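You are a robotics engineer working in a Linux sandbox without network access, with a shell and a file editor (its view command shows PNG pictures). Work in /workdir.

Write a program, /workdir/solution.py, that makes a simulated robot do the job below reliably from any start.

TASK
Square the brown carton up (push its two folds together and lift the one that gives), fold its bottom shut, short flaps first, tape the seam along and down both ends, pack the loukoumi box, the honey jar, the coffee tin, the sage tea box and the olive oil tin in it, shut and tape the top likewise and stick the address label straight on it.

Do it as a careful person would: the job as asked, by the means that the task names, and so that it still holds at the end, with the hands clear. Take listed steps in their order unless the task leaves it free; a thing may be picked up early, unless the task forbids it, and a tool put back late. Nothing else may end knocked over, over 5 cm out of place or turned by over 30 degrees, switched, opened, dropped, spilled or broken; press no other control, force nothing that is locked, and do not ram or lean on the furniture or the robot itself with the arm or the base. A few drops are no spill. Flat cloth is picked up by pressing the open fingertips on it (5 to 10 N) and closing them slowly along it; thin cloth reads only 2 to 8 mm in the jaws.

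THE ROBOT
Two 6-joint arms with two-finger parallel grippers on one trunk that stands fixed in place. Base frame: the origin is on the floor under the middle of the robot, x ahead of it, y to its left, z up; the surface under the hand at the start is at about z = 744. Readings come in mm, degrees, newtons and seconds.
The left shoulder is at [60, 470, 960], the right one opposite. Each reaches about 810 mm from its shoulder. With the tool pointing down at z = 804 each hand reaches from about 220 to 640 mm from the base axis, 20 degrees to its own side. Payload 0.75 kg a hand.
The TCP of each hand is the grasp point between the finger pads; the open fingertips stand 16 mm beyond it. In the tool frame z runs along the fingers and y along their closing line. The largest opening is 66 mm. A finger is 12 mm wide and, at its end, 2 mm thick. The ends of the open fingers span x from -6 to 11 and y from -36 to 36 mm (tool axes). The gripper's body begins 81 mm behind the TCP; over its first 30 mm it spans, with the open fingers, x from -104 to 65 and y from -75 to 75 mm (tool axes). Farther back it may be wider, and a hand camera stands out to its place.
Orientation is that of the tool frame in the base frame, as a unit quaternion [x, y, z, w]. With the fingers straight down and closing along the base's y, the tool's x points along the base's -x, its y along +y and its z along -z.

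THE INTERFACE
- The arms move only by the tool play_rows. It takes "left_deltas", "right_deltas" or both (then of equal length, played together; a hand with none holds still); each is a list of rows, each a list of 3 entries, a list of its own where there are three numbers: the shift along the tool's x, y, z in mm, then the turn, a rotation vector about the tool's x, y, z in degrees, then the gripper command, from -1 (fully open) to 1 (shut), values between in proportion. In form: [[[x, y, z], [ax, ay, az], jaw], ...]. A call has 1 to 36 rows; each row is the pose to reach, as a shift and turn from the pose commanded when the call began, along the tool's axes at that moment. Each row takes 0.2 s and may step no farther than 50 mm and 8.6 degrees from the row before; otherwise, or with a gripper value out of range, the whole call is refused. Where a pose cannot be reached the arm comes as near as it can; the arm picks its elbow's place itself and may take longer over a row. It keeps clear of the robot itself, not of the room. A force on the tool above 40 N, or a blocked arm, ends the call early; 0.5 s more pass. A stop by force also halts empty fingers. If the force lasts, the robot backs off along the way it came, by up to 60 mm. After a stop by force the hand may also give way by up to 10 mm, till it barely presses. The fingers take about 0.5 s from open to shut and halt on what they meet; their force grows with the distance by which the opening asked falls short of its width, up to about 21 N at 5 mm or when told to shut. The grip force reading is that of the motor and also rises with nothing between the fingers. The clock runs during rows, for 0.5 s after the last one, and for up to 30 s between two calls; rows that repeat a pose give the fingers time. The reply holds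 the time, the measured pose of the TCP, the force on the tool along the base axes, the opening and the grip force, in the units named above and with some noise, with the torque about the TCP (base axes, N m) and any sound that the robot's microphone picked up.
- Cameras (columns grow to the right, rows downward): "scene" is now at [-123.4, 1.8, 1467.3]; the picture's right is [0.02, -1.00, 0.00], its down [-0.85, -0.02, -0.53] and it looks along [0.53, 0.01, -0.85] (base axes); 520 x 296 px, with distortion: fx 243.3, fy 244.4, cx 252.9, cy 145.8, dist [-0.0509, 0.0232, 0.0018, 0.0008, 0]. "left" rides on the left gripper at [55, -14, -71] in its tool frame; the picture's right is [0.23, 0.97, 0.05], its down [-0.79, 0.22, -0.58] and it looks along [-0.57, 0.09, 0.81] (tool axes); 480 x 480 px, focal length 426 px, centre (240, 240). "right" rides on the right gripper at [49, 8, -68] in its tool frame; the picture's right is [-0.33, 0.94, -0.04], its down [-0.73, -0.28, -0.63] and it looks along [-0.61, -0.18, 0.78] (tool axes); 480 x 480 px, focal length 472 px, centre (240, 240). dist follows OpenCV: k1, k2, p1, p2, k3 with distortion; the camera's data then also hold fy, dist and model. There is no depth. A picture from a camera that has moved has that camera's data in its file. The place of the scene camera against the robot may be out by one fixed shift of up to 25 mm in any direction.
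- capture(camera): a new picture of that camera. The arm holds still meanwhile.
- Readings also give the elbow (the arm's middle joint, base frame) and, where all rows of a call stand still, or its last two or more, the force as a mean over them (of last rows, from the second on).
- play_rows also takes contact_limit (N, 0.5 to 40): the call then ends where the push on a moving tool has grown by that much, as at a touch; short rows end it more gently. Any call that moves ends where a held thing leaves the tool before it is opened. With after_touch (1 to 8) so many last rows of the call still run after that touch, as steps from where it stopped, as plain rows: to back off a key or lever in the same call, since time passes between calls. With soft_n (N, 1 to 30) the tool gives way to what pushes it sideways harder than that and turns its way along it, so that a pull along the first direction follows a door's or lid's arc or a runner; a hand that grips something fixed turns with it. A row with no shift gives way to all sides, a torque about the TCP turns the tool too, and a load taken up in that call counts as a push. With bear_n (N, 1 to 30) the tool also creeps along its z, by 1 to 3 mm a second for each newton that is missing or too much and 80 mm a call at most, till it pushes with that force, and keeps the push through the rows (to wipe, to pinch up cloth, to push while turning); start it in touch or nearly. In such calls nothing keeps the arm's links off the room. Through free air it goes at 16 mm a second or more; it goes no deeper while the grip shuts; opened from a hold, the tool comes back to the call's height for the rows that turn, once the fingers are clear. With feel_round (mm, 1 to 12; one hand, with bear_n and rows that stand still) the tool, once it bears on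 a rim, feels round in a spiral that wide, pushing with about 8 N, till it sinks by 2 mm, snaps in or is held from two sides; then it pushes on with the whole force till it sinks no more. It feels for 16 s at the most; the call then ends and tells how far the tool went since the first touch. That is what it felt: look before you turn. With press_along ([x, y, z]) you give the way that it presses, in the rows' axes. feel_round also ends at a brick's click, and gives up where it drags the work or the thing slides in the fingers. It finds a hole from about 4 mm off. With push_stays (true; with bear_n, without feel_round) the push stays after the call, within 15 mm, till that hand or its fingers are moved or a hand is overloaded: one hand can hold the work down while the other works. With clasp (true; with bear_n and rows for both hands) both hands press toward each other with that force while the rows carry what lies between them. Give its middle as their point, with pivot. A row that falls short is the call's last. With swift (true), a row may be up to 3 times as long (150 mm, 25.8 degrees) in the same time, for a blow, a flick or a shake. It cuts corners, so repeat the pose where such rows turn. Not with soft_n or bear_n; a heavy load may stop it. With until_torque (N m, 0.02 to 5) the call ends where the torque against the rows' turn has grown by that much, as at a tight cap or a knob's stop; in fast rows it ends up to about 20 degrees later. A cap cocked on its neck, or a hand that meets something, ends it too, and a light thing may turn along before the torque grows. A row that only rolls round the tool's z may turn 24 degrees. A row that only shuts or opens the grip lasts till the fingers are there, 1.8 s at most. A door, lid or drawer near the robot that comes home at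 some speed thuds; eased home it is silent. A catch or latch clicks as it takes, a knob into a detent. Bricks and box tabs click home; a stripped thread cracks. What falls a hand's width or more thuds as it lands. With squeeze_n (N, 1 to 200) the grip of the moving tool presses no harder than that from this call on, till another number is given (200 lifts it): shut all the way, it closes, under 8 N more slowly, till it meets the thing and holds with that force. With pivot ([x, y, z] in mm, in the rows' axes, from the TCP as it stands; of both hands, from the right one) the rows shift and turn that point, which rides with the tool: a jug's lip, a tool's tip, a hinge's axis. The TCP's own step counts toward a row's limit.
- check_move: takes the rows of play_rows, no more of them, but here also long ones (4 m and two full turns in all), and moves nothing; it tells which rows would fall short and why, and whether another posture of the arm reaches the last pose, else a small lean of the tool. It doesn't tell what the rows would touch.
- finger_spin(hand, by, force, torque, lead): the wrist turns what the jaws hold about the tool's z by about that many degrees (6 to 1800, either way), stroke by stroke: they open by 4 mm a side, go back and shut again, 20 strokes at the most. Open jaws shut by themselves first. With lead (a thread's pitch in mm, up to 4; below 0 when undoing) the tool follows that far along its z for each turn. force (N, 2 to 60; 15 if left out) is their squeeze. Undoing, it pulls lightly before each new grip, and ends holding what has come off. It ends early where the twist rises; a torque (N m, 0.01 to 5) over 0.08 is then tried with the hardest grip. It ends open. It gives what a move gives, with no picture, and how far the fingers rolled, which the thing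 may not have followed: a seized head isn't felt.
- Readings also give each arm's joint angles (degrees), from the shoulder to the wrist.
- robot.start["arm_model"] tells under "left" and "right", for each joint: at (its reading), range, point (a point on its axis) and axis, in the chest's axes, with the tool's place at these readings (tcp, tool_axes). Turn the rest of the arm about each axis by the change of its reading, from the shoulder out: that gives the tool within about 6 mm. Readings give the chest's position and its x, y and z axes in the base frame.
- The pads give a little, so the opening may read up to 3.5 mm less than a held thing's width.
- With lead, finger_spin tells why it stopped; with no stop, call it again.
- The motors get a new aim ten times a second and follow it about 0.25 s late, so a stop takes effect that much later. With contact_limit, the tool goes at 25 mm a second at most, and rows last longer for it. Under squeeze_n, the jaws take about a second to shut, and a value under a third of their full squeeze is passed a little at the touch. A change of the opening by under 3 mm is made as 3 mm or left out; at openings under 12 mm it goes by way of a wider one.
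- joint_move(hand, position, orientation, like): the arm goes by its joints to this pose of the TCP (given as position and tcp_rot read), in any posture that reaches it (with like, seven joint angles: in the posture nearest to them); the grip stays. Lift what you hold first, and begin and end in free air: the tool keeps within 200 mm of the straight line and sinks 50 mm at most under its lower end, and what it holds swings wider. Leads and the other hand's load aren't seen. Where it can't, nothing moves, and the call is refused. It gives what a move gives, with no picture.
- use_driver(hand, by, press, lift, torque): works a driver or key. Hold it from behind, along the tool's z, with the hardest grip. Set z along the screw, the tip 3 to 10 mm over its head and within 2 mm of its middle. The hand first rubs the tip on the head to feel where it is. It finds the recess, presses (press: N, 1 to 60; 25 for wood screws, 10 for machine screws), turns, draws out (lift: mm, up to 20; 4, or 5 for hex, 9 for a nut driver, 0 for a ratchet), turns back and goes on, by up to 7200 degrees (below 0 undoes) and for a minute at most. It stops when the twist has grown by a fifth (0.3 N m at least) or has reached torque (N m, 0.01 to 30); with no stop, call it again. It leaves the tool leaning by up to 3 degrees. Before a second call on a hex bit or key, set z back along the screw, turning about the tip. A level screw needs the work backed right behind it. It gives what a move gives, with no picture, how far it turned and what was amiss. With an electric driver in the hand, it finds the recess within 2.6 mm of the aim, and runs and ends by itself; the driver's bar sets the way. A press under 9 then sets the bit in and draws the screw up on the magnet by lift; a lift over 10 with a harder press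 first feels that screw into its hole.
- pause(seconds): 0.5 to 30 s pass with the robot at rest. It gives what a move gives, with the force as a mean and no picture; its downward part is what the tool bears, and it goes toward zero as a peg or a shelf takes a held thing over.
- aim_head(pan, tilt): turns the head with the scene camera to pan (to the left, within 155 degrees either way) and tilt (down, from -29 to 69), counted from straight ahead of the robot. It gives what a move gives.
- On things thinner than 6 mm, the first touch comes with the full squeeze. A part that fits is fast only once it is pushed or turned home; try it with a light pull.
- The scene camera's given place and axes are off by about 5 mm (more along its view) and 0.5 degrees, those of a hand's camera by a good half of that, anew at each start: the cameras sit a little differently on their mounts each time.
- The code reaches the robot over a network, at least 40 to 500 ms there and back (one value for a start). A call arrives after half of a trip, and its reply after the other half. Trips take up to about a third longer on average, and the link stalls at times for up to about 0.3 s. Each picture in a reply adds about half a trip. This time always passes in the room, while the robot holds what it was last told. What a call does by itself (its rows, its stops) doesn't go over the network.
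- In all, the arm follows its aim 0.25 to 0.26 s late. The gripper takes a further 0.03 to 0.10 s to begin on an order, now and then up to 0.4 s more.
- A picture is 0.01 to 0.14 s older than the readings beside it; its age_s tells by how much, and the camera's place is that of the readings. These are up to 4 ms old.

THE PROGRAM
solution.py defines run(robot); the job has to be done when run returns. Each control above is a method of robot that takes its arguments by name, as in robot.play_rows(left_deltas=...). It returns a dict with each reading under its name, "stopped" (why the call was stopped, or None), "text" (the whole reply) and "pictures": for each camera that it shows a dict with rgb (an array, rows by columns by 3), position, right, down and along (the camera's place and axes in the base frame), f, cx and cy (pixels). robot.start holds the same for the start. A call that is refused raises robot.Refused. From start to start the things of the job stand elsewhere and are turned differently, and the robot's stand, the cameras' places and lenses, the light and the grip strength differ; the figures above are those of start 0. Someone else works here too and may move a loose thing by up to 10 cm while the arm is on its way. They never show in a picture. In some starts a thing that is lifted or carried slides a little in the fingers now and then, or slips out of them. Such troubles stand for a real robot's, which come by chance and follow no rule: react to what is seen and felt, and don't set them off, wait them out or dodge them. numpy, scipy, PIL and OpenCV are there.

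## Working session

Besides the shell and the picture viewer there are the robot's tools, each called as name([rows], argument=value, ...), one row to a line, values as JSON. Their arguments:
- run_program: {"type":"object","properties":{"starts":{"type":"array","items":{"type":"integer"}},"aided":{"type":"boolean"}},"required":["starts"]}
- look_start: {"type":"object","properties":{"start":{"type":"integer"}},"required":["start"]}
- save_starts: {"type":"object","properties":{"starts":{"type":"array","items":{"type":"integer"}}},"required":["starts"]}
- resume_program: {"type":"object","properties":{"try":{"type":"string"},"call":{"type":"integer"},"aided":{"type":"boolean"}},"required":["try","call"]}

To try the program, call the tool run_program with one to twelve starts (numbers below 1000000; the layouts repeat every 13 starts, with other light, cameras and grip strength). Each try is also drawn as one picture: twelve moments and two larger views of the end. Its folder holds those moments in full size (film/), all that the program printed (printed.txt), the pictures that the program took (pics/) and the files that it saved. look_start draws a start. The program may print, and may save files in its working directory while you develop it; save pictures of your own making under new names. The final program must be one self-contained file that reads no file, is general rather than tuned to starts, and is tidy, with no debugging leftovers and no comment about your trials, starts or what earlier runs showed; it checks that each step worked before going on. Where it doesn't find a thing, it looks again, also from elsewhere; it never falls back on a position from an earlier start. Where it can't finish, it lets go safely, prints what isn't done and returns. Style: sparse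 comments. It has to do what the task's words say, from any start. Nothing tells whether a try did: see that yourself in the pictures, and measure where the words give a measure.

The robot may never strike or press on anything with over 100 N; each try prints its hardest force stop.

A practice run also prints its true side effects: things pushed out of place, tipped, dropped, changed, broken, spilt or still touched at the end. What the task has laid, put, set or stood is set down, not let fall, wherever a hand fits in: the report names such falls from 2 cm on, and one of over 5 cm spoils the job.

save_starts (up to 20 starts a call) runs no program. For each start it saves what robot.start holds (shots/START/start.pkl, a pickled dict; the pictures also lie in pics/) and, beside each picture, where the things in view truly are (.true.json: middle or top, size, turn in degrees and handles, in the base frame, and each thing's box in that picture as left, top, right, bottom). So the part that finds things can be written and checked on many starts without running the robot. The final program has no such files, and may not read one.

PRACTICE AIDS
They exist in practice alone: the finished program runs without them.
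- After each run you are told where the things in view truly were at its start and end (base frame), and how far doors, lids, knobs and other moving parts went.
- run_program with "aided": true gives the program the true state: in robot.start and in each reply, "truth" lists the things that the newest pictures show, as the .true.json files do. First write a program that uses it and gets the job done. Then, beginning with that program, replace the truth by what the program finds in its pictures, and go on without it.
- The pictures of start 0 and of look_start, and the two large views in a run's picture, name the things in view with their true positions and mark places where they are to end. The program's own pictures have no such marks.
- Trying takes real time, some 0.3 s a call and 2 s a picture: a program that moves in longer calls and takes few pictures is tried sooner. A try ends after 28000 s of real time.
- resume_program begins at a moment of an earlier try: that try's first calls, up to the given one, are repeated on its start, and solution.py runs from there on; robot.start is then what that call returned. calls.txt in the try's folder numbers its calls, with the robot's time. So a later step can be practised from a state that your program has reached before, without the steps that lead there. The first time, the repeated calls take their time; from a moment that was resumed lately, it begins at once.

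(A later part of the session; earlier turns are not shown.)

run_program(starts=[221,222,223,224,225,233,227,228])

```text
start 221: the program ran to its end; ended at 1556 s after 668 calls; force stops 0; side effects: none; picture: runs/140_start221/film.png
truly, at the start (base frame, mm): brown carton middle [462.0, -140.0, 746.0], turned -81.0 degrees; loukoumi box middle [358.0, 102.0, 761.0], turned 27.0 degrees; brown carton inside top [418.0, -147.0, 828.0], turned -81.0 degrees; honey jar middle [561.0, 271.0, 775.0], turned -93.0 degrees; coffee tin middle [426.0, 236.0, 782.0], turned 5.0 degrees; sage tea box middle [335.0, 230.0, 779.0], turned -167.0 degrees; olive oil tin middle [671.0, 144.0, 782.0], turned -80.0 degrees; address label middle [486.0, 102.0, 819.0], turned -76.0 degrees; brown carton left bottom flap middle [370.0, -115.0, 753.0], turned to 0.0 degrees (shut 90.0, open 0.0); brown carton front bottom flap middle [372.0, -155.0, 746.0], turned to 0.0 degrees (shut 90.0, open 0.0); wind shield middle [386.0, 796.0, 790.0], turned 2.0 degrees; brown carton left wall middle [456.0, -101.0, 753.0], turned to 2.0 degrees (shut 90.0, open 0.0); notched rail middle [430.0, 743.0, 776.0], turned 3.0 degrees; slotted rack middle [387.0, 761.0, 754.0], turned 2.0 degrees; brown carton back bottom flap middle [398.0, -313.0, 756.0], turned to 0.0 degrees (shut 90.0, open 0.0); brown carton left top flap middle [542.0, -87.0, 753.0], turned to 0.0 degrees (shut 90.0, open 0.0)
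truly, at the end (base frame, mm): address label middle [402.0, -145.0, 849.0], turned 177.0 degrees; brown carton right top flap middle [433.0, -227.0, 843.0], turned to 89.9 degrees (shut 90.0, open 0.0); notched rail middle [433.0, 683.0, 746.0], turned 3.0 degrees; notched rail middle [430.0, 743.0, 776.0], turned 3.0 degrees; brown carton back top flap middle [398.0, -147.0, 847.0], turned to 90.2 degrees (shut 90.0, open 0.0); slotted rack middle [387.0, 761.0, 754.0], turned 2.0 degrees; wind shield middle [386.0, 796.0, 790.0], turned 2.0 degrees; brown carton front top flap middle [481.0, -145.0, 847.0], turned to 90.2 degrees (shut 90.0, open 0.0); brown carton back wall middle [358.0, -144.0, 797.0], turned to 92.4 degrees (shut 90.0, open 0.0); red tape gun middle [624.0, -589.0, 773.0], turned 40.0 degrees
truly, parts that move: brown carton left bottom flap turns from 90 (shut) to 0 (open) degrees: 0 at the start, 0 to 115 on the way, 89.7 at the end; brown carton front bottom flap turns from 90 (shut) to 0 (open) degrees: 0 at the start, -3.7 to 90.3 on the way, 90 at the end; brown carton left wall turns from 90 (shut) to 0 (open) degrees: 2 at the start, 2 to 106.5 on the way, 87.6 at the end; brown carton back bottom flap turns from 90 (shut) to 0 (open) degrees: 0 at the start, -2.7 to 90.3 on the way, 90 at the end; brown carton left top flap turns from 90 (shut) to 0 (open) degrees: 0 at the start, 0 to 99.4 on the way, 89.9 at the end; brown carton front top flap turns from 90 (shut) to 0 (open) degrees: 0 at the start, -0.9 to 90.3 on the way, 90.2 at the end; brown carton back wall turns from 90 (shut) to 0 (open) degrees: 178 at the start, 73.5 to 178 on the way, 92.4 at the end; brown carton back top flap turns from 90 (shut) to 0 (open) degrees: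 0 at the start, -4.6 to 90.3 on the way, 90.2 at the end
Once more, as the honey jar has moved.

start 222: the program ran to its end; ended at 2336 s after 951 calls; force stops 0; side effects: none; picture: runs/140_start222/film.png
truly, at the start (base frame, mm): brown carton middle [457.0, -129.0, 734.0], turned -91.0 degrees; loukoumi box middle [330.0, 147.0, 750.0], turned -108.0 degrees; brown carton inside top [412.0, -129.0, 816.0], turned -91.0 degrees; honey jar middle [419.0, 130.0, 764.0], turned -179.0 degrees; coffee tin middle [550.0, 115.0, 766.0], turned -69.0 degrees; sage tea box middle [400.0, 317.0, 768.0], turned -157.0 degrees; olive oil tin middle [270.0, 275.0, 766.0], turned 2.0 degrees; address label middle [519.0, 220.0, 808.0], turned -86.0 degrees; brown carton left bottom flap middle [370.0, -88.0, 741.0], turned to 0.0 degrees (shut 90.0, open 0.0); brown carton front bottom flap middle [366.0, -128.0, 734.0], turned to 0.0 degrees (shut 90.0, open 0.0); brown carton left wall middle [458.0, -89.0, 741.0], turned to 2.0 degrees (shut 90.0, open 0.0); brown carton back bottom flap middle [363.0, -288.0, 744.0], turned to 0.0 degrees (shut 90.0, open 0.0); label feeder middle [545.0, 222.0, 770.0], turned -86.0 degrees; brown carton back wall middle [454.0, -289.0, 744.0], turned to 178.0 degrees (shut 90.0, open 0.0); brown carton left top flap middle [545.0, -91.0, 741.0], turned to 0.0 degrees (shut 90.0, open 0.0); brown carton front top flap middle [548.0, -131.0, 734.0], turned to 0.0 degrees (shut 90.0, open 0.0)
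truly, at the end (base frame, mm): address label middle [357.0, -173.0, 837.0], turned 176.0 degrees; red tape gun middle [485.0, -531.0, 761.0], turned -30.0 degrees; notched rail middle [350.0, 729.0, 767.0], turned -42.0 degrees; brown carton back top flap middle [354.0, -171.0, 835.0], turned to 90.2 degrees (shut 90.0, open 0.0); brown carton front top flap middle [436.0, -176.0, 835.0], turned to 90.2 degrees (shut 90.0, open 0.0); notched rail middle [375.0, 757.0, 767.0], turned -42.0 degrees; brown carton back wall middle [313.0, -168.0, 785.0], turned to 90.6 degrees (shut 90.0, open 0.0); wind shield middle [401.0, 785.0, 782.0], turned -42.0 degrees; slotted rack middle [375.0, 757.0, 743.0], turned -42.0 degrees; label feeder middle [545.0, 222.0, 770.0], turned -86.0 degrees; brown carton left top flap middle [401.0, -93.0, 832.0], turned to 89.9 degrees (shut 90.0, open 0.0)
truly, parts that move: brown carton left bottom flap turns from 90 (shut) to 0 (open) degrees: 0 at the start, 0 to 115 on the way, 89.7 at the end; brown carton front bottom flap turns from 90 (shut) to 0 (open) degrees: 0 at the start, -3.3 to 90.3 on the way, 90 at the end; brown carton left wall turns from 90 (shut) to 0 (open) degrees: 2 at the start, 2 to 99.6 on the way, 89.4 at the end; brown carton back bottom flap turns from 90 (shut) to 0 (open) degrees: 0 at the start, -5 to 90.3 on the way, 90 at the end; brown carton back wall turns from 90 (shut) to 0 (open) degrees: 178 at the start, 80.4 to 178 on the way, 90.6 at the end; brown carton left top flap turns from 90 (shut) to 0 (open) degrees: 0 at the start, 0 to 99.9 on the way, 89.9 at the end; brown carton front top flap turns from 90 (shut) to 0 (open) degrees: 0 at the start, -2.5 to 90.3 on the way, 90.2 at the end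; brown carton back top flap turns from 90 (shut) to 0 (open) degrees: 0 at the start, -6.5 to 90.3 on the way, 90.2 at the end
Once more, as the tape does not lie along the seam and down the end.
Once more, as the tape does not lie along the seam and down the end.
Once more, as a move ended early (stopped in row 6 (right hand): the held thing left the tool).
Once more, as the tape does not lie along the seam and down the end.
Once more, as the tape does not lie along the seam and down the end.
Once more, as the tape does not lie along the seam and down the end.

start 223: the program ran to its end; ended at 1572 s after 666 calls; force stops 0; side effects: none; picture: runs/140_start223/film.png
truly, at the start (base frame, mm): brown carton middle [428.0, -194.0, 745.0], turned -77.0 degrees; loukoumi box middle [449.0, 97.0, 759.0], turned 67.0 degrees; brown carton inside top [385.0, -204.0, 827.0], turned -77.0 degrees; honey jar middle [397.0, 288.0, 777.0], turned 61.0 degrees; coffee tin middle [449.0, 226.0, 778.0], turned 116.0 degrees; sage tea box middle [521.0, 30.0, 776.0], turned -22.0 degrees; olive oil tin middle [603.0, 247.0, 778.0], turned -44.0 degrees; address label middle [540.0, 130.0, 819.0], turned -85.0 degrees; wind shield middle [426.0, 755.0, 789.0], turned 6.0 degrees; notched rail middle [435.0, 735.0, 775.0], turned 4.0 degrees; notched rail middle [437.0, 700.0, 775.0], turned 4.0 degrees; slotted rack middle [430.0, 721.0, 753.0], turned 6.0 degrees; battery middle [554.0, 859.0, 768.0], turned -137.0 degrees; brown carton left bottom flap middle [334.0, -175.0, 752.0], turned to 0.0 degrees (shut 90.0, open 0.0); brown carton front bottom flap middle [339.0, -215.0, 745.0], turned to 0.0 degrees (shut 90.0, open 0.0); brown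 carton left wall middle [419.0, -155.0, 752.0], turned to 2.0 degrees (shut 90.0, open 0.0)
truly, at the end (base frame, mm): address label middle [424.0, -173.0, 848.0], turned 176.0 degrees; notched rail middle [437.0, 700.0, 775.0], turned 4.0 degrees; brown carton back top flap middle [420.0, -175.0, 846.0], turned to 90.2 degrees (shut 90.0, open 0.0); notched rail middle [435.0, 735.0, 775.0], turned 4.0 degrees; wind shield middle [426.0, 755.0, 789.0], turned 6.0 degrees; slotted rack middle [430.0, 721.0, 753.0], turned 6.0 degrees; brown carton back wall middle [379.0, -173.0, 796.0], turned to 92.4 degrees (shut 90.0, open 0.0); brown carton front top flap middle [502.0, -174.0, 847.0], turned to 90.2 degrees (shut 90.0, open 0.0); red tape gun middle [639.0, -553.0, 773.0], turned 17.0 degrees
truly, parts that move: brown carton left bottom flap turns from 90 (shut) to 0 (open) degrees: 0 at the start, 0 to 115 on the way, 89.7 at the end; brown carton front bottom flap turns from 90 (shut) to 0 (open) degrees: 0 at the start, -4.5 to 90.3 on the way, 90 at the end; brown carton left wall turns from 90 (shut) to 0 (open) degrees: 2 at the start, 2 to 99.6 on the way, 87.6 at the end; brown carton back bottom flap turns from 90 (shut) to 0 (open) degrees: 0 at the start, -6.4 to 90.3 on the way, 90 at the end; brown carton back wall turns from 90 (shut) to 0 (open) degrees: 178 at the start, 80.4 to 178 on the way, 92.4 at the end; brown carton back top flap turns from 90 (shut) to 0 (open) degrees: 0 at the start, -11.3 to 90.3 on the way, 90.2 at the end; brown carton left top flap turns from 90 (shut) to 0 (open) degrees: 0 at the start, -1.4 to 99.8 on the way, 90 at the end; brown carton front top flap turns from 90 (shut) to 0 (open) degrees: 0 at the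 start, -0.4 to 90.3 on the way, 90.2 at the end

start 224: the program ran to its end; ended at 1033 s after 321 calls; force stops 0; side effects: none; picture: runs/140_start224/film.png
truly, at the start (base frame, mm): loukoumi box middle [358.0, 63.0, 760.0], turned 173.0 degrees; brown carton inside top [393.0, -199.0, 826.0], turned -73.0 degrees; honey jar middle [461.0, 13.0, 772.0], turned -168.0 degrees; coffee tin middle [420.0, 298.0, 779.0], turned -4.0 degrees; sage tea box middle [583.0, 60.0, 778.0], turned 40.0 degrees; olive oil tin middle [387.0, 153.0, 779.0], turned -159.0 degrees; address label middle [595.0, 176.0, 817.0], turned -103.0 degrees; brown carton left wall middle [424.0, -147.0, 751.0], turned to 2.0 degrees (shut 90.0, open 0.0); brown carton left bottom flap middle [340.0, -173.0, 751.0], turned to 0.0 degrees (shut 90.0, open 0.0); brown carton front bottom flap middle [348.0, -213.0, 744.0], turned to 0.0 degrees (shut 90.0, open 0.0); brown carton back wall middle [483.0, -338.0, 753.0], turned to 178.0 degrees (shut 90.0, open 0.0); brown carton left top flap middle [507.0, -121.0, 751.0], turned to 0.0 degrees (shut 90.0, open 0.0); brown carton back bottom flap middle [396.0, -365.0, 753.0], turned to 0.0 degrees (shut 90.0, open 0.0); brown carton front top flap middle [523.0, -158.0, 744.0], turned to 0.0 degrees (shut 90.0, open 0.0); notched rail middle [548.0, 676.0, 777.0], turned -29.0 degrees; notched rail middle [566.0, 710.0, 777.0], turned -29.0 degrees
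truly, at the end (base frame, mm): brown carton middle [307.0, -190.0, 874.0], turned -92.0 degrees; loukoumi box middle [358.0, 63.0, 760.0], turned 173.0 degrees; honey jar middle [461.0, 13.0, 772.0], turned -168.0 degrees; coffee tin middle [420.0, 298.0, 779.0], turned -4.0 degrees; sage tea box middle [583.0, 60.0, 778.0], turned 40.0 degrees; olive oil tin middle [387.0, 153.0, 779.0], turned -159.0 degrees; address label middle [595.0, 176.0, 817.0], turned -103.0 degrees; brown carton right bottom flap middle [385.0, -275.0, 922.0], turned to 87.7 degrees (shut 90.0, open 0.0); brown carton front bottom flap middle [339.0, -191.0, 949.0], turned to 52.4 degrees (shut 90.0, open 0.0); brown carton back bottom flap middle [438.0, -197.0, 949.0], turned to 52.3 degrees (shut 90.0, open 0.0); brown carton back wall middle [470.0, -198.0, 874.0], turned to 90.6 degrees (shut 90.0, open 0.0); brown carton left bottom flap middle [392.0, -113.0, 922.0], turned to 87.7 degrees (shut 90.0, open 0.0); brown carton front top flap middle [307.0, -190.0, 782.0], turned to 1.0 degrees (shut 90.0, open 0.0); notched rail middle [548.0, 676.0, 777.0], turned -29.0 degrees; notched rail middle [566.0, 710.0, 777.0], turned -29.0 degrees; slotted rack middle [566.0, 710.0, 753.0], turned -29.0 degrees
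truly, parts that move: brown carton left wall turns from 90 (shut) to 0 (open) degrees: 2 at the start, 2 to 100.2 on the way, 89.4 at the end; brown carton left bottom flap turns from 90 (shut) to 0 (open) degrees: 0 at the start, 0 to 117.6 on the way, 87.7 at the end; brown carton front bottom flap turns from 90 (shut) to 0 (open) degrees: 0 at the start, -3.9 to 90.3 on the way, 52.4 at the end; brown carton back wall turns from 90 (shut) to 0 (open) degrees: 178 at the start, 79.8 to 178 on the way, 90.6 at the end; brown carton left top flap turns from 90 (shut) to 0 (open) degrees: 0 at the start, 0 to 0 on the way, 0 at the end; brown carton back bottom flap turns from 90 (shut) to 0 (open) degrees: 0 at the start, -5.6 to 90.3 on the way, 52.3 at the end; brown carton front top flap turns from 90 (shut) to 0 (open) degrees: 0 at the start, 0 to 1.8 on the way, 1 at the end; brown carton back top flap turns from 90 (shut) to 0 (open) degrees: 0 at the start, 0 to 1.4 on the way, 0.5 at the end
Once more, as a move ended early (stopped in row 12 (right hand): the held thing left the tool).
Once more, as a move ended early (stopped in row 27 (right hand): the held thing left the tool).
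Once more, as the red tape gun is not to be seen.
Once more, as the red tape gun is not to be seen.
Once more, as the red tape gun is not to be seen.
Stopped, as the red tape gun is not to be seen. Not done: shutting and taping its bottom, taping the bottom's other end, packing, shutting and taping its top, taping the top's other end, sticking the label on straight.

start 225: the program ran to its end; ended at 1503 s after 619 calls; force stops 0; side effects: none; picture: runs/140_start225/film.png
truly, at the start (base frame, mm): brown carton middle [390.0, -136.0, 732.0], turned -97.0 degrees; loukoumi box middle [420.0, 97.0, 747.0], turned -3.0 degrees; brown carton inside top [346.0, -131.0, 814.0], turned -97.0 degrees; honey jar middle [545.0, 193.0, 764.0], turned -148.0 degrees; coffee tin middle [626.0, 147.0, 769.0], turned 13.0 degrees; sage tea box middle [335.0, 221.0, 766.0], turned -85.0 degrees; olive oil tin middle [404.0, 190.0, 769.0], turned 115.0 degrees; address label middle [553.0, 41.0, 806.0], turned -103.0 degrees; brown carton left bottom flap middle [308.0, -86.0, 739.0], turned to 0.0 degrees (shut 90.0, open 0.0); brown carton front bottom flap middle [299.0, -126.0, 732.0], turned to 0.0 degrees (shut 90.0, open 0.0); brown carton left wall middle [395.0, -96.0, 739.0], turned to 2.0 degrees (shut 90.0, open 0.0); label feeder middle [578.0, 36.0, 768.0], turned -103.0 degrees; brown carton back bottom flap middle [281.0, -284.0, 742.0], turned to 0.0 degrees (shut 90.0, open 0.0); brown carton left top flap middle [482.0, -107.0, 739.0], turned to 0.0 degrees (shut 90.0, open 0.0); brown carton front top flap middle [481.0, -147.0, 732.0], turned to 0.0 degrees (shut 90.0, open 0.0); brown carton back wall middle [372.0, -295.0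, 742.0], turned to 178.0 degrees (shut 90.0, open 0.0)
truly, at the end (base frame, mm): address label middle [351.0, -175.0, 835.0], turned 176.0 degrees; red tape gun middle [401.0, -602.0, 759.0], turned 10.0 degrees; brown carton back top flap middle [347.0, -175.0, 833.0], turned to 90.2 degrees (shut 90.0, open 0.0); brown carton front top flap middle [429.0, -178.0, 833.0], turned to 90.2 degrees (shut 90.0, open 0.0); notched rail middle [520.0, 684.0, 763.0], turned -6.0 degrees; brown carton back wall middle [306.0, -172.0, 783.0], turned to 90.6 degrees (shut 90.0, open 0.0); notched rail middle [524.0, 719.0, 763.0], turned -6.0 degrees; wind shield middle [527.0, 754.0, 777.0], turned -6.0 degrees; slotted rack middle [524.0, 719.0, 740.0], turned -6.0 degrees; brown carton left top flap middle [394.0, -95.0, 830.0], turned to 89.9 degrees (shut 90.0, open 0.0)
truly, parts that move: brown carton left bottom flap turns from 90 (shut) to 0 (open) degrees: 0 at the start, 0 to 113.4 on the way, 89.7 at the end; brown carton front bottom flap turns from 90 (shut) to 0 (open) degrees: 0 at the start, -4.4 to 90.3 on the way, 90 at the end; brown carton left wall turns from 90 (shut) to 0 (open) degrees: 2 at the start, 2 to 99 on the way, 89.4 at the end; brown carton back bottom flap turns from 90 (shut) to 0 (open) degrees: 0 at the start, -11.5 to 90.3 on the way, 90 at the end; brown carton left top flap turns from 90 (shut) to 0 (open) degrees: 0 at the start, 0 to 99.2 on the way, 89.9 at the end; brown carton front top flap turns from 90 (shut) to 0 (open) degrees: 0 at the start, -0.5 to 90.3 on the way, 90.2 at the end; brown carton back wall turns from 90 (shut) to 0 (open) degrees: 178 at the start, 81 to 178 on the way, 90.6 at the end; brown carton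 back top flap turns from 90 (shut) to 0 (open) degrees: 0 at the start, -7.7 to 90.3 on the way, 90.2 at the end

start 233: the program ran to its end; ended at 1592 s after 687 calls; force stops 0; side effects: none; picture: runs/140_start233/film.png
truly, at the start (base frame, mm): brown carton middle [449.0, -65.0, 738.0], turned -79.0 degrees; loukoumi box middle [324.0, 170.0, 754.0], turned -137.0 degrees; brown carton inside top [405.0, -74.0, 820.0], turned -79.0 degrees; honey jar middle [502.0, 301.0, 768.0], turned -70.0 degrees; coffee tin middle [301.0, 335.0, 771.0], turned -174.0 degrees; sage tea box middle [430.0, 264.0, 772.0], turned -172.0 degrees; olive oil tin middle [426.0, 142.0, 771.0], turned 178.0 degrees; address label middle [566.0, 154.0, 812.0], turned -87.0 degrees; brown carton left bottom flap middle [355.0, -43.0, 745.0], turned to 0.0 degrees (shut 90.0, open 0.0); brown carton front bottom flap middle [359.0, -83.0, 738.0], turned to 0.0 degrees (shut 90.0, open 0.0); brown carton left wall middle [441.0, -26.0, 745.0], turned to 2.0 degrees (shut 90.0, open 0.0); brown carton left top flap middle [527.0, -9.0, 745.0], turned to 0.0 degrees (shut 90.0, open 0.0); brown carton back bottom flap middle [391.0, -240.0, 748.0], turned to 0.0 degrees (shut 90.0, open 0.0); brown carton front top flap middle [538.0, -47.0, 738.0], turned to 0.0 degrees (shut 90.0, open 0.0); label feeder middle [592.0, 156.0, 774.0], turned -87.0 degrees; brown carton back wall middle [480.0, -222.0, 748.0], turned to 178.0 degrees (shut 90.0, open 0.0)
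truly, at the end (base frame, mm): address label middle [429.0, -148.0, 841.0], turned 176.0 degrees; notched rail middle [351.0, 726.0, 768.0], turned 10.0 degrees; red tape gun middle [577.0, -539.0, 765.0], turned 52.0 degrees; brown carton back top flap middle [426.0, -153.0, 839.0], turned to 90.2 degrees (shut 90.0, open 0.0); notched rail middle [371.0, 776.0, 768.0], turned 10.0 degrees; wind shield middle [340.0, 793.0, 781.0], turned 10.0 degrees; slotted rack middle [345.0, 760.0, 746.0], turned 10.0 degrees; brown carton back wall middle [385.0, -150.0, 789.0], turned to 92.4 degrees (shut 90.0, open 0.0); brown carton front top flap middle [509.0, -152.0, 839.0], turned to 90.2 degrees (shut 90.0, open 0.0)
truly, parts that move: brown carton left bottom flap turns from 90 (shut) to 0 (open) degrees: 0 at the start, 0 to 116.6 on the way, 89.7 at the end; brown carton front bottom flap turns from 90 (shut) to 0 (open) degrees: 0 at the start, -3.6 to 90.3 on the way, 90.2 at the end; brown carton left wall turns from 90 (shut) to 0 (open) degrees: 2 at the start, 2 to 99.5 on the way, 87.6 at the end; brown carton left top flap turns from 90 (shut) to 0 (open) degrees: 0 at the start, 0 to 100 on the way, 89.9 at the end; brown carton back bottom flap turns from 90 (shut) to 0 (open) degrees: 0 at the start, -2.6 to 90.3 on the way, 90.2 at the end; brown carton front top flap turns from 90 (shut) to 0 (open) degrees: 0 at the start, -0.7 to 90.3 on the way, 90.2 at the end; brown carton back wall turns from 90 (shut) to 0 (open) degrees: 178 at the start, 80.5 to 178 on the way, 92.4 at the end; brown carton back top flap turns from 90 (shut) to 0 (open) degrees: 0 at the start, -2 to 90.3 on the way, 90.2 at the end
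Once more, as the loukoumi box has moved.

start 227: the program ran to its end; ended at 1054 s after 365 calls; force stops 0; side effects: none; picture: runs/140_start227/film.png
truly, at the start (base frame, mm): loukoumi box middle [293.0, 139.0, 747.0], turned 126.0 degrees; brown carton inside top [270.0, -165.0, 815.0], turned -110.0 degrees; honey jar middle [382.0, 77.0, 762.0], turned 154.0 degrees; coffee tin middle [436.0, 216.0, 765.0], turned 58.0 degrees; sage tea box middle [415.0, 337.0, 764.0], turned 27.0 degrees; olive oil tin middle [314.0, 350.0, 765.0], turned -105.0 degrees; address label middle [579.0, 48.0, 806.0], turned -64.0 degrees; brown carton left wall middle [326.0, -142.0, 740.0], turned to 2.0 degrees (shut 90.0, open 0.0); brown carton left bottom flap middle [244.0, -113.0, 740.0], turned to 0.0 degrees (shut 90.0, open 0.0); brown carton left top flap middle [408.0, -172.0, 740.0], turned to 0.0 degrees (shut 90.0, open 0.0); label feeder middle [602.0, 59.0, 769.0], turned -64.0 degrees; brown carton front top flap middle [398.0, -211.0, 733.0], turned to 0.0 degrees (shut 90.0, open 0.0); brown carton back wall middle [258.0, -330.0, 742.0], turned to 178.0 degrees (shut 90.0, open 0.0); brown carton back bottom flap middle [172.0, -299.0, 742.0], turned to 0.0 degrees (shut 90.0, open 0.0); brown carton back top flap middle [344.0, -361.0, 742.0], turned to 0.0 degrees (shut 90.0, open 0.0)
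truly, at the end (base frame, mm): brown carton middle [294.0, -196.0, 863.0], turned -16.0 degrees; loukoumi box middle [293.0, 139.0, 747.0], turned 126.0 degrees; brown carton inside top [316.0, -118.0, 907.0], turned -16.0 degrees; honey jar middle [382.0, 77.0, 762.0], turned 154.0 degrees; coffee tin middle [436.0, 216.0, 765.0], turned 58.0 degrees; sage tea box middle [415.0, 337.0, 764.0], turned 27.0 degrees; olive oil tin middle [314.0, 350.0, 765.0], turned -105.0 degrees; address label middle [579.0, 48.0, 806.0], turned -64.0 degrees; brown carton front bottom flap middle [292.0, -202.0, 953.0], turned to -9.1 degrees (shut 90.0, open 0.0); red tape gun middle [403.0, -586.0, 760.0], turned 4.0 degrees; brown carton right bottom flap middle [481.0, -191.0, 950.0], turned to 1.4 degrees (shut 90.0, open 0.0); brown carton left bottom flap middle [253.0, -131.0, 949.0], turned to 12.5 degrees (shut 90.0, open 0.0); brown carton right wall middle [481.0, -192.0, 863.0], turned to 43.4 degrees (shut 90.0, open 0.0); brown carton back bottom flap middle [436.0, -118.0, 954.0], turned to -0.7 degrees (shut 90.0, open 0.0); notched rail middle [497.0, 717.0, 764.0], turned -10.0 degrees; brown carton left wall middle [249.0, -123.0, 863.0], turned to 43.4 degrees (shut 90.0, open 0.0)
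truly, parts that move: brown carton left wall turns from 90 (shut) to 0 (open) degrees: 2 at the start, 2 to 117.7 on the way, 43.4 at the end; brown carton left bottom flap turns from 90 (shut) to 0 (open) degrees: 0 at the start, 0 to 21.8 on the way, 12.5 at the end; brown carton left top flap turns from 90 (shut) to 0 (open) degrees: 0 at the start, 0 to 0 on the way, -0 at the end; brown carton front top flap turns from 90 (shut) to 0 (open) degrees: 0 at the start, -0.7 to 1.2 on the way, 0.2 at the end; brown carton back wall turns from 90 (shut) to 0 (open) degrees: 178 at the start, 62.4 to 178 on the way, 136.6 at the end; brown carton back bottom flap turns from 90 (shut) to 0 (open) degrees: 0 at the start, -11.3 to 0.4 on the way, -0.7 at the end; brown carton back top flap turns from 90 (shut) to 0 (open) degrees: 0 at the start, -1.9 to 0.4 on the way, 0.1 at the end; brown carton front bottom flap turns from 90 (shut) to 0 (open) degrees: 0 at the start, -11.5 to 0.1 on the way, -9.1 at the end
Once more, as the carton does not stay square.
Once more, as there is no room for the left hand (-14 mm).
Once more, as the carton is not as expected.
Once more, as the carton is not as expected.
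Once more, as the carton is not as expected.
Once more, as the carton is not as expected.
Once more, as the carton is not as expected.
Stopped, as the carton is not as expected. Not done: shutting and taping its bottom, taping the bottom's other end, packing, shutting and taping its top, taping the top's other end, sticking the label on straight.

start 228: the program ran to its end; ended at 1044 s after 419 calls; force stops 3, the hardest at 66 N; side effects: none; picture: runs/140_start228/film.png
truly, at the start (base frame, mm): loukoumi box middle [457.0, -18.0, 758.0], turned -104.0 degrees; brown carton inside top [324.0, -199.0, 824.0], turned -94.0 degrees; honey jar middle [342.0, 134.0, 773.0], turned -47.0 degrees; coffee tin middle [450.0, 245.0, 779.0], turned -13.0 degrees; sage tea box middle [356.0, 223.0, 776.0], turned 66.0 degrees; olive oil tin middle [518.0, 182.0, 779.0], turned -124.0 degrees; address label middle [563.0, 23.0, 816.0], turned -103.0 degrees; brown carton left wall middle [371.0, -162.0, 749.0], turned to 2.0 degrees (shut 90.0, open 0.0); brown carton left bottom flap middle [284.0, -156.0, 749.0], turned to 0.0 degrees (shut 90.0, open 0.0); brown carton front bottom flap middle [277.0, -195.0, 742.0], turned to 0.0 degrees (shut 90.0, open 0.0); brown carton left top flap middle [459.0, -169.0, 749.0], turned to 0.0 degrees (shut 90.0, open 0.0); brown carton front top flap middle [460.0, -209.0, 742.0], turned to 0.0 degrees (shut 90.0, open 0.0); brown carton back wall middle [356.0, -362.0, 752.0], turned to 178.0 degrees (shut 90.0, open 0.0); brown carton back bottom flap middle [265.0, -355.0, 752.0], turned to 0.0 degrees (shut 90.0, open 0.0); brown carton back top flap middle [448.0, -369.0, 752.0], turned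 to 0.0 degrees (shut 90.0, open 0.0); label feeder middle [588.0, 18.0, 778.0], turned -103.0 degrees
truly, at the end (base frame, mm): brown carton middle [328.0, -225.0, 793.0], turned 87.0 degrees; loukoumi box middle [504.0, 55.0, 758.0], turned -104.0 degrees; honey jar middle [342.0, 134.0, 773.0], turned -47.0 degrees; coffee tin middle [450.0, 245.0, 779.0], turned -13.0 degrees; sage tea box middle [356.0, 223.0, 776.0], turned 66.0 degrees; olive oil tin middle [518.0, 182.0, 779.0], turned -124.0 degrees; address label middle [563.0, 23.0, 816.0], turned -103.0 degrees; brown carton left top flap middle [403.0, -351.0, 880.0], turned to 0.0 degrees (shut 90.0, open 0.0); brown carton left wall middle [403.0, -351.0, 793.0], turned to 89.5 degrees (shut 90.0, open 0.0); red tape gun middle [347.0, -620.0, 769.0], turned 27.0 degrees; brown carton front top flap middle [328.0, -225.0, 884.0], turned to 0.7 degrees (shut 90.0, open 0.0); brown carton back top flap middle [491.0, -233.0, 884.0], turned to 0.2 degrees (shut 90.0, open 0.0); brown carton left bottom flap middle [405.0, -310.0, 746.0], turned to 89.9 degrees (shut 90.0, open 0.0); brown carton back wall middle [491.0, -233.0, 793.0], turned to 90.5 degrees (shut 90.0, open 0.0); brown carton front bottom flap middle [368.0, -227.0, 742.0], turned to 90.2 degrees (shut 90.0, open 0.0); notched rail middle [584.0, 620.0, 771.0], turned -13.0 degrees
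truly, parts that move: brown carton left wall turns from 90 (shut) to 0 (open) degrees: 2 at the start, 2 to 98.3 on the way, 89.5 at the end; brown carton left bottom flap turns from 90 (shut) to 0 (open) degrees: 0 at the start, 0 to 118.2 on the way, 89.9 at the end; brown carton front bottom flap turns from 90 (shut) to 0 (open) degrees: 0 at the start, -5.1 to 90.3 on the way, 90.2 at the end; brown carton left top flap turns from 90 (shut) to 0 (open) degrees: 0 at the start, 0 to 0 on the way, 0 at the end; brown carton front top flap turns from 90 (shut) to 0 (open) degrees: 0 at the start, 0 to 2 on the way, 0.7 at the end; brown carton back wall turns from 90 (shut) to 0 (open) degrees: 178 at the start, 81.7 to 178 on the way, 90.5 at the end; brown carton back bottom flap turns from 90 (shut) to 0 (open) degrees: 0 at the start, -12.5 to 90.3 on the way, 90.2 at the end; brown carton back top flap turns from 90 (shut) to 0 (open) degrees: 0 at the start, -4.8 to 1.4 on the way, 0.2 at the end
Once more, as there is no room to work on the carton.
Once more, as there is no room to work on the carton.
Once more, as there is no room to work on the carton.
Once more, as there is no room for the left hand (-8 mm).
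Once more, as there is no room for the left hand (-8 mm).
Once more, as there is no room for the left hand (-8 mm).
Once more, as a move ended early (stopped in row 5 (left hand): the force on the tool passed its limit at 50 N (the readings are from after the stop)).
Once more, as a move ended early (stopped in row 5 (left hand): the force on the tool passed its limit at 48 N (the readings are from after the stop)).
Stopped, as a move ended early (stopped in row 2 (left hand): the force on the tool passed its limit at 66 N (the readings are from after the stop)). Not done: packing, shutting and taping its top, taping the top's other end, sticking the label on straight.
```

View /workdir/runs/140_start224/film.png

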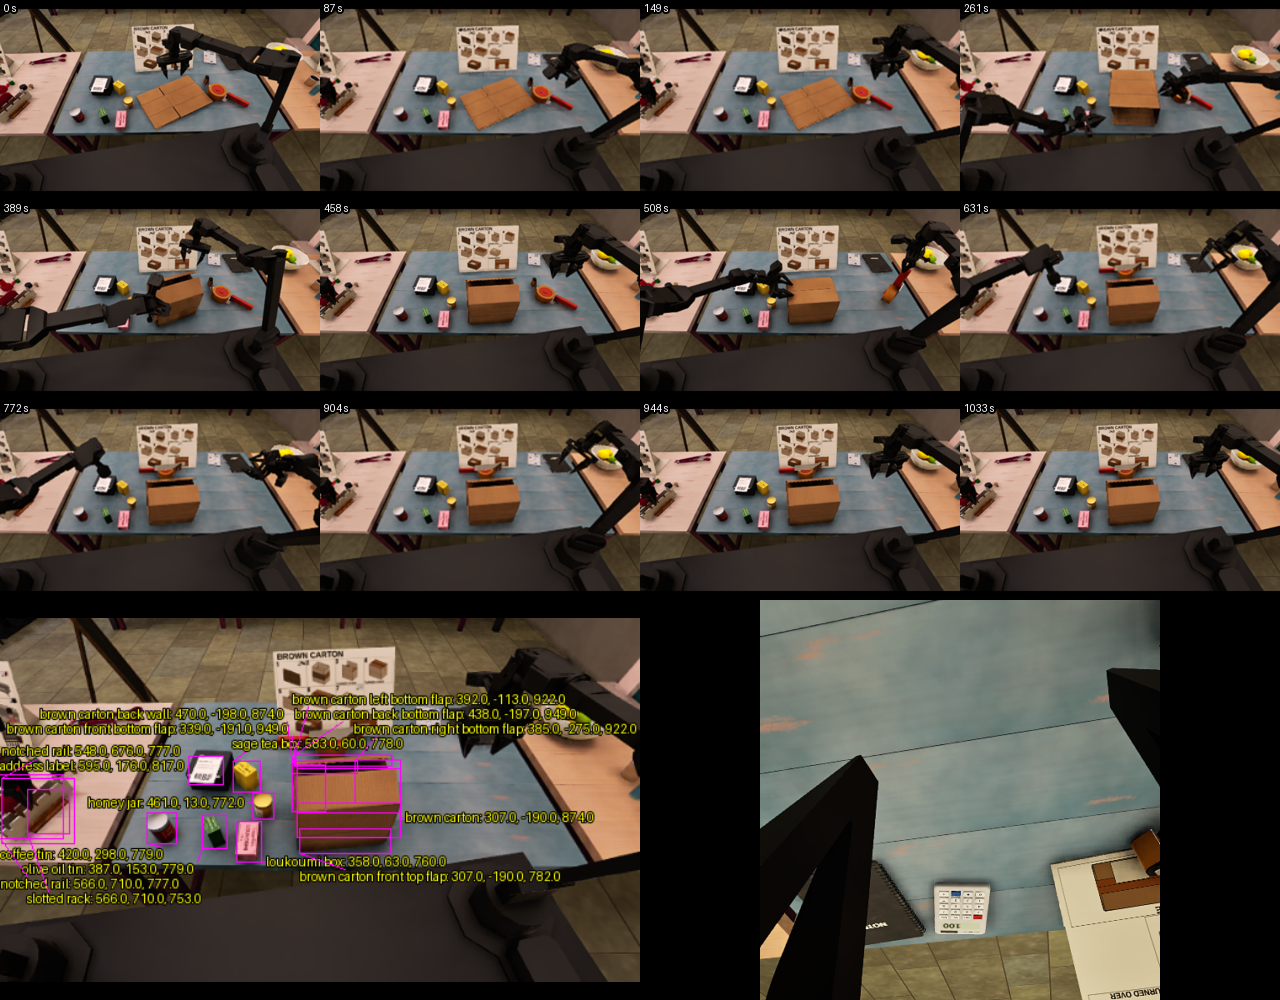

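View /workdir/runs/140_start227/film.png

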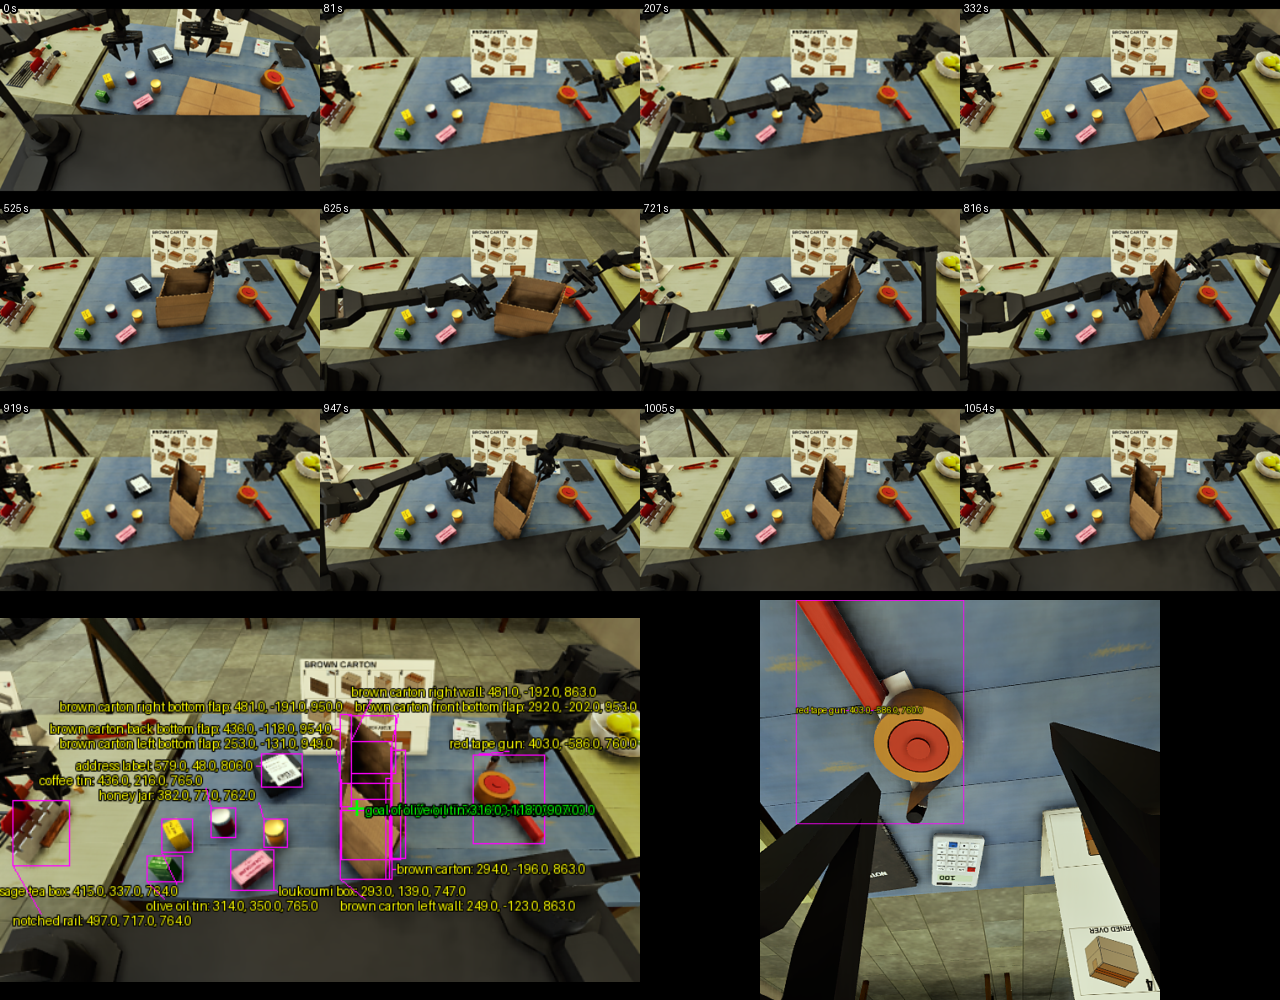

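```bash
cd /workdir && cat src/square.py && cat src/turn.py
```

```text
# ---------------------------------------------------------------- squaring up

# Opening, lift of the right fold and push between the folds.
UNFOLDING = [(2, 0, 0), *[(2, lift, 8) for lift in (0, 0.7, 1.4, 2.1, 2.8, 16)], (12, 0, 15), (17, 0, 15), (26, 0, 8),
             (38, 0, 4), (52, 0, 3), (66, 0, 3), (80, 0, 3), (90, 0, 2)]
GIVEN = 11


class Squaring(Sight):
    vigour = 2

    def plan_drag(self, goal):
        c = self.carton
        steps = [(0, 100, 0, 0), (0, 10, 0, 0), (0, 0, 7, 0), (0, 0, 7, 5),
                 (1, 0, 7, 5), (1, 0, 7, 0), (1, 10, 0, 0), (1, 100, 0, 0)]

        def path(arm, n, *lean):
            a, b = (vec(*(k.middle + k.R @ vec(-20 - 135 * arm.side, n, 0))[:2], self.table + 11.5) for k in (c, goal))
            R = [turn_z(t * wrap(goal.yaw - c.yaw)) @ leaning(*lean) for t in (0, 1)]
            return [tip_at(a + 1.1 * t * (b - a) + up * Z, R[t], push=pull * (b - a) / (norm(b - a) + 5) - press * Z)
                    for t, up, press, pull in steps]

        kinds = grid((0, -35, -90), (0, 20, 40, 55), range(0, 360, 30), (0, 180))
        return {arm: self.choose(arm, [path(arm, *kind) for kind in kinds], touched(c.boxes(), 40), 66,
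                                 kinds @ [-0.03, 0.05, 0, 0], least=-2, mate=False) for arm in self.arms}

    def drag(self, goal):
        """Slides the flat carton under the fingertips of both hands."""
        paths = self.start_both(self.plan_drag(goal), self.carton.boxes(), OPEN)
        self.check_carton()
        self.debug("goal", goal.middle, goal.yaw)
        self.move_both(paths, step=6, turn=2)
        self.carton = goal
        self.see_carton(0.1)

    def plan_unfolding(self):
        """The fingers rest on the table so that their corners meet the folds at the height of the creases."""
        c, plans, vigour = self.carton, [], self.vigour
        a, b, _ = c.R.T

        def stage(slide, opening):
            k = c.but(opening=opening)
            return k.moved(k.middle + np.interp(opening, (50, 88), (0, slide)) * a)

        def stop(n, slide, lean, rise, opening, lift, push, out=0, up=0):
            tilt, rise = np.interp(opening, (50, 88), (25 + lean / 12, 46)), np.interp(opening, (50, 80), (0, rise))
            at = stage(slide, opening).p - (123 + 0.7 * out - rise * cosd(opening) / sind(opening)) * a + n * b
            up += 9 * sind(tilt) - 1 + rise
            return tip_at(vec(*at[:2], self.table + up), rot(a, lean) @ leaning(tilt, c.yaw), jaw_for(2),
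                          (push + vigour * (push > 10)) * a - 5 * (push > 5) * Z)

        def ram(n, slide, tilt, roll, skew, opening, lift, push, out=0, up=0, press=0):
            p, along, *_ = stage(slide, opening).wall(RIGHT)
            R, gape = leaning(tilt, c.yaw + 180 + skew, roll), 8.1 / sind(tilt) - 4 + 5 * (opening > 45)
            at = p + 80 * along + n * b + (out + 8 * abs(sind(skew))) * a + (lift + up - 2) * Z
            return tip_at(at - (gape / 2 + 2) * np.sign(R[2, 1]) * R[:, 1], R, jaw_for(gape),
                          -(push + vigour * (push > 10)) * a - press * Z)

        steps = [(2, 0, 0, 9, 95), (2, 0, 0, 9, 22), (2, 0, 0, 9), *UNFOLDING]
        if c.opening > 10:
            steps = [(max(opening, c.opening), 0, min(push, 5), *rest) for opening, _, push, *rest in steps]
        stops, rams = grid((0, 12, 24), (25, 60)), grid((35, 29), (90, -90), (0, -18, 18, -35, 35))
        for n, slide in product((-30, 0, 30), (50, 0)):
            boxes = [touched(stage(slide, s[0]).boxes(), 50) for s in steps]
            with suppress(Trouble):
                left = self.choose(self.left, [[stop(n, slide, *kind, *s) for s in steps] for kind in stops], boxes, 2,
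                                   stops @ [0.05, 0.02], room=8, mate=False)
                merit = self.rating[0] + 0.3 * min(left[1][:3 + GIVEN, 2].min() - 60, 0)
                options = [[ram(n, slide, *kind, *s) for s in steps + [(93, 0, 2, 0, 0, 15)]] for kind in rams]
                right = self.choose(self.right, options, boxes + boxes[-1:], 14,
                                    np.abs(rams - [35, 0, 0]) @ [0.3, 0, 0.1], room=8, mate=False)
                plans.append((merit + self.rating[0], {self.left: left, self.right: right}))
        expect(plans, "there is no room to push the carton's folds together")
        return max(plans, key=lambda plan: plan[0])[1]

    def feel_table(self, ways):
        """How far above each hand's way its fingertips meet the table."""
        heights, found = {arm: [99, 99] for arm in ways}, {}
        for up in range(6, -13, -2):
            paths = {arm: [back(way, 0, up)] for arm, way in ways.items() if arm not in found}
            if not paths:
                break
            self.move_both(paths, step=4)
            for arm in paths:
                heights[arm].append(arm.tip[2] - ways[arm].p[2] - TIP * ways[arm].R[2, 2])
                if heights[arm][-1] > max(up + 4, heights[arm][-3] - 1.2):
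                    found[arm] = heights[arm][-1]
        self.debug("table", *[10 * vec(*heights[arm][2:], found.get(arm, 99)) for arm in ways])
        return {arm: found.get(arm, 0.0) for arm in ways}

    def unfold(self):
        c, plans = self.carton, self.plan_unfolding()
        paths = self.start_both(plans, c.boxes(), jaw_for(16))
        self.check_carton()
        self.move_both({arm: ways[:1] for arm, ways in paths.items()}, step=12, free=True)
        raised = self.feel_table({arm: ways[1] for arm, ways in paths.items()})
        paths = {arm: [Way(w.p + (raised[arm] - 1 - 0.5 * arm.side) * Z, w.R, w.jaw, w.push) for w in ways]
                 for arm, ways in paths.items()}
        self.move_both({arm: ways[:3] for arm, ways in paths.items()}, step=4)
        self.move_both({arm: ways[3:2 + GIVEN] for arm, ways in paths.items()}, step=4)
        try:
            self.carton = c.but(opening=max(c.opening, UNFOLDING[GIVEN - 1][0]))
            expect(self.see_carton(4).opening > 25, "the carton's folds do not give")
        except Trouble:
            self.carton, self.vigour = c, self.vigour + 4
            self.move_both({arm: [Way(w.p, w.R, push=0.4 * w.push) for w in ways[GIVEN:6:-1]]
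                            + [back(ways[7], by, up, jaw_for(40)) for by, up in ((0, 8), (25, 8), (30, 70))]
                            for arm, ways in paths.items()}, step=6)
            raise
        self.move_both({arm: ways[2 + GIVEN:] for arm, ways in paths.items()}, step=6)
        fold = self.left.tip + 3 * c.R[:, 0]
        self.carton = Carton(c.p + ((fold - c.p) @ c.R[:, 0] + 120) * c.R[:, 0], c.R, 93)
        self.spy()
        left, a = self.left.aim, c.R[:, 0]
        away = [Way(left.p - out * a + up * Z, left.R) for out, up in ((10, 0), (32, 2), (45, 70))]
        self.move(self.left, *away, step=6)
        self.spy()
        self.see_carton(4)

    def lock(self):
        """Bends in the left short flap, which keeps the walls from springing back."""
        c, arm = self.carton, self.left
        steps = [(-35, 62), (0, 58), (35, 62), (58, 68), (78, 72), (45, 62), (10, 62), (-35, 62)]

        def on(angle, radius, height, tilt, skew, roll):
            crease, _, way, out = c.flap(LEFT, HEAD, angle)
            return tip_at(crease + radius * way + 3 * out + height * Z, leaning(tilt, c.yaw + skew, roll),
                          push=-max(0, angle - 30) / 25 * out)

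        options = [[on(*step, *kind) for step in steps]
                   for kind in product((10, 40), (82, 68, 54, 42), (0, 15, 30, 45), range(0, 360, 45))]
        boxes = [c.but({(LEFT, HEAD): max(angle, 38 * (k > 4))}).boxes(LEFT, (LEFT, HEAD), depth=65)
                 for k, (angle, _) in enumerate(steps)]
        self.move(arm, *self.approach(arm, options, boxes, SHUT, room=8, least=0), step=8)
        self.spy()
        self.move(self.right, *[back(self.right.aim, by, up) for by, up in ((0, 6), (40, -15), (110, -15))], step=6)
        self.carton = c.but({(LEFT, HEAD): 36}, 81)
        expect(self.see_carton(5).opening > 68, "the carton does not stay square")


# ---------------------------------------------------------------- moving the carton

FACING = -92.0


class Handling(Squaring):
    clasp = 7

    def stand_up(self, spot):
        """Takes the lying carton by its upper flap and stands it on its foot."""
        c, arm = self.carton, self.right
        start, goal = c.middle, vec(*spot[:2], self.table + c.stand - 1)

        def turn(t):
            return turn_z(t * wrap(FACING - c.yaw)) @ rot(c.R[:, 0], -90 * t)

        def carried(w, t, high=True):
            at = start + t * (goal - start)
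            return Way((vec(*at[:2], self.table + 170) if high else at) + turn(t) @ (w.p - start), turn(t) @ w.R)

        def hold(s, slant, flip, dip=0):
            crease, along, way, out = c.flap(BACK, HEAD, -dip)
            return tip_at(crease + s * along + 45 * way, frame(rot(out, slant) @ -way, y=flip * out))

        options, costs = [], []
        for s, slant, flip, dip in product((0, 25, -25), range(-10, 61, 10), (1, -1), (0, 12, 24)):
            w, first = hold(s, slant, flip), back(hold(s, slant, flip, dip), 0, 15 - 0.9 * dip)
            down, clear = carried(w, 1, False), (55 + 10 * sind(slant)) / cosd(slant)
            options.append([back(first, clear, 85), back(first, clear), back(first, 20), hold(s, slant, flip, dip),
                            *[carried(w, t) for t in np.linspace(dip / 90, 1, 7)], down, back(down, 75)])
            costs.append(0.05 * abs(s) + 0.03 * abs(slant - 25) + 0.1 * dip)
        self.park(self.left, c.boxes())
        ways = self.approach(arm, options, [c.boxes()] * 2 + [[]] * 11, OPEN, costs=np.array(costs), room=8)
        self.check_carton()
        self.move(arm, *ways[:3], step=12)
        self.jaws(arm, SHUT, 4)
        self.carton, self.guesses = c.moved(goal + Z, turn(1)), [c]
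        self.move(arm, *ways[3:-2], step=14, turn=4)
        self.move(arm, ways[-2], step=7)
        self.see_carton(4)

    def let_go_of_flap(self):
        self.jaws(self.right, jaw_for(40))
        self.move(self.right, back(self.right.aim, 75))
        self.see_carton()

    def lay_over(self):
        """Clasps the end walls with the fingertips and lays the carton on its side, its foot toward the robot."""
        c = self.carton
        a, n, turn = c.R[:, 0], c.R[:, 2], rot(c.R[:, 0], -90)
        steps = [(0, 40, 145, 0), (0, 12, 131.5, 0), (0, 0, 131.5, 0), (0, 0, 131.5, 11),
                 *[(t, 0, 172, 11) for t in np.linspace(0, 1, 5)], (1, 0, 83, 11), (1, 0, 84, 0), (1, 40, 110, 0)]

        def way(arm, roll, t, out, height, push):
            inward, M = -c.wall(LEFT if arm is self.left else RIGHT)[2], rot(a, -90 * t)
            R = rot(np.cross(Z, inward), 5) @ M @ leaning(90, heading(inward), roll)
            at = vec(*c.middle[:2], self.table + height) + M @ (-(124 + out) * inward - 48 * n + 18 * Z)
            return Way(at - R @ vec(2, 0, TIP), R, jaw_for(24), push * M @ inward)

        paths = {arm: self.approach(arm, [[way(arm, roll, *s) for s in steps] for roll in range(0, 360, 15)],
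                                    [c.boxes()] + [[]] * (len(steps) - 1), jaw_for(24)) for arm in self.arms}
        self.check_carton()
        self.carton, self.guesses = c.moved(vec(*c.middle[:2], self.table + 84), turn).upended(), [c]
        self.move_both(paths, step=8, turn=5)
        self.see_carton()

    def plan_slide(self, hold, shift, by):
        """Paths on which the open hands clasp the carton by opposite walls or corners and move it."""
        c, plans, merit = self.carton, {}, 0.15 * abs(by) + 3 * len(hold)
        merit -= (len(hold) == 1) * 0.02 * (self.clasp - 7) * abs(shift @ c.wall(hold[0])[1])
        steps = [(0, 35, 65, 0), (0, 25, 0, 0), (0, 0, 0, 0),
                 *[(t, 0, 0, self.clasp) for t in (0, *np.linspace(0, 1, 5), 1)],
                 (1, 0, 0, 0), (1, 25, 0, 0), (1, 35, 65, 0)]
        slants = ((0, 0), (0, 40), (-10, 20), (10, 20), (-22, 0), (22, 0)) if len(hold) == 2 else ((0, 0),)
        leans = [(tilt, roll, *slant) for tilt, roll, slant in product((3, 14, 25, 40, 55, 68), (0, 180), slants)]
        costs = np.array([0.1 * abs(skew) + 0.06 * follow for _, _, skew, follow in leans])
        stages = [c.moved(c.middle + t * shift, turn_z(t * by)) for t, *_ in steps]
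        for arm, walls in zip(self.arms, (hold, [(wall + 2) % 4 for wall in hold])):
            outward = sum(c.wall(wall)[2] for wall in walls)
            edge = sum(c.wall(wall)[0] - c.middle for wall in walls) + BOARD * outward

            def way(tilt, roll, skew, follow, t, out, up, push):
                M, skew = turn_z(t * by), skew + np.clip(by, -follow, follow) * (0.5 - t)
                inward, out = M @ unit(-outward), out + 6 * cosd(tilt) + max(0, 0.6 * (19 - tilt))
                at = c.middle + t * shift + M @ edge + 33 * (len(hold) - 1) * turn_z(-skew) @ inward - out * inward
                return tip_at(at + (up + 22 - 0.3 * tilt) * Z, leaning(tilt, heading(inward) + skew, roll), OPEN,
                              -push * M @ unit(edge))

            boxes = [stage.boxes(*walls, *product(walls, (HEAD, FOOT)), depth=65) for stage in stages]
            plans[arm] = self.choose(arm, [[way(*lean, *s) for s in steps] for lean in leans], boxes, 66, costs,
                                     room=8, mate=False)
            merit += self.rating[0]
        return merit, by, plans

    def slide(self, spot, by):
        """Moves the carton to the spot and turns it by as much of the angle as the hands can in one go."""
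        c, found = self.carton, []
        shift = vec(*(spot - c.middle)[:2], 0)
        holds = [[wall, (wall + 1) % 4][:n] for wall in range(4) for n in (1, 2)]
        for turn, hold in product(np.sign(by) * np.arange(min(abs(by), 90), min(abs(by), 10) - 0.1, -10), holds):
            askew = wrap(heading(sum(c.wall(wall)[2] for wall in hold)) + turn / 2 - 112)
            if abs(askew) + abs(turn) / 2 < 30 + 20 * len(hold):
                with suppress(Trouble):
                    found.append(self.plan_slide(hold, shift, turn))
        expect(found, "there is no way to move the carton")
        _, turn, plans = max(found, key=lambda f: f[0] + 3 * (f[1] == by))
        paths = self.start_both(plans, c.boxes(), OPEN)
        self.check_carton()
        self.carton, self.guesses = c.moved(c.middle + shift, turn_z(turn)), [c]
        self.move_both(paths, step=12)
        now = self.see_carton()
        missing = norm(now.middle - c.middle - shift) + 2 * abs(wrap(now.yaw - c.yaw - turn))
        if missing > 6 + norm(shift) / 2 + abs(turn):
            self.clasp = min(self.clasp + 3, 18)

    def place(self, spot, slack=12, facing=FACING):
        """Brings the standing carton to the spot, its front wall toward the robot."""
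        for _ in range(9 + int(self.leeway)):
            by = wrap(facing - self.carton.yaw - 60) + 60
            if abs(by) < 2 + slack / 6 and norm((spot - self.carton.middle)[:2]) < slack:
                return
            self.slide(spot, by)
        raise Trouble("the carton does not get to its place")
```

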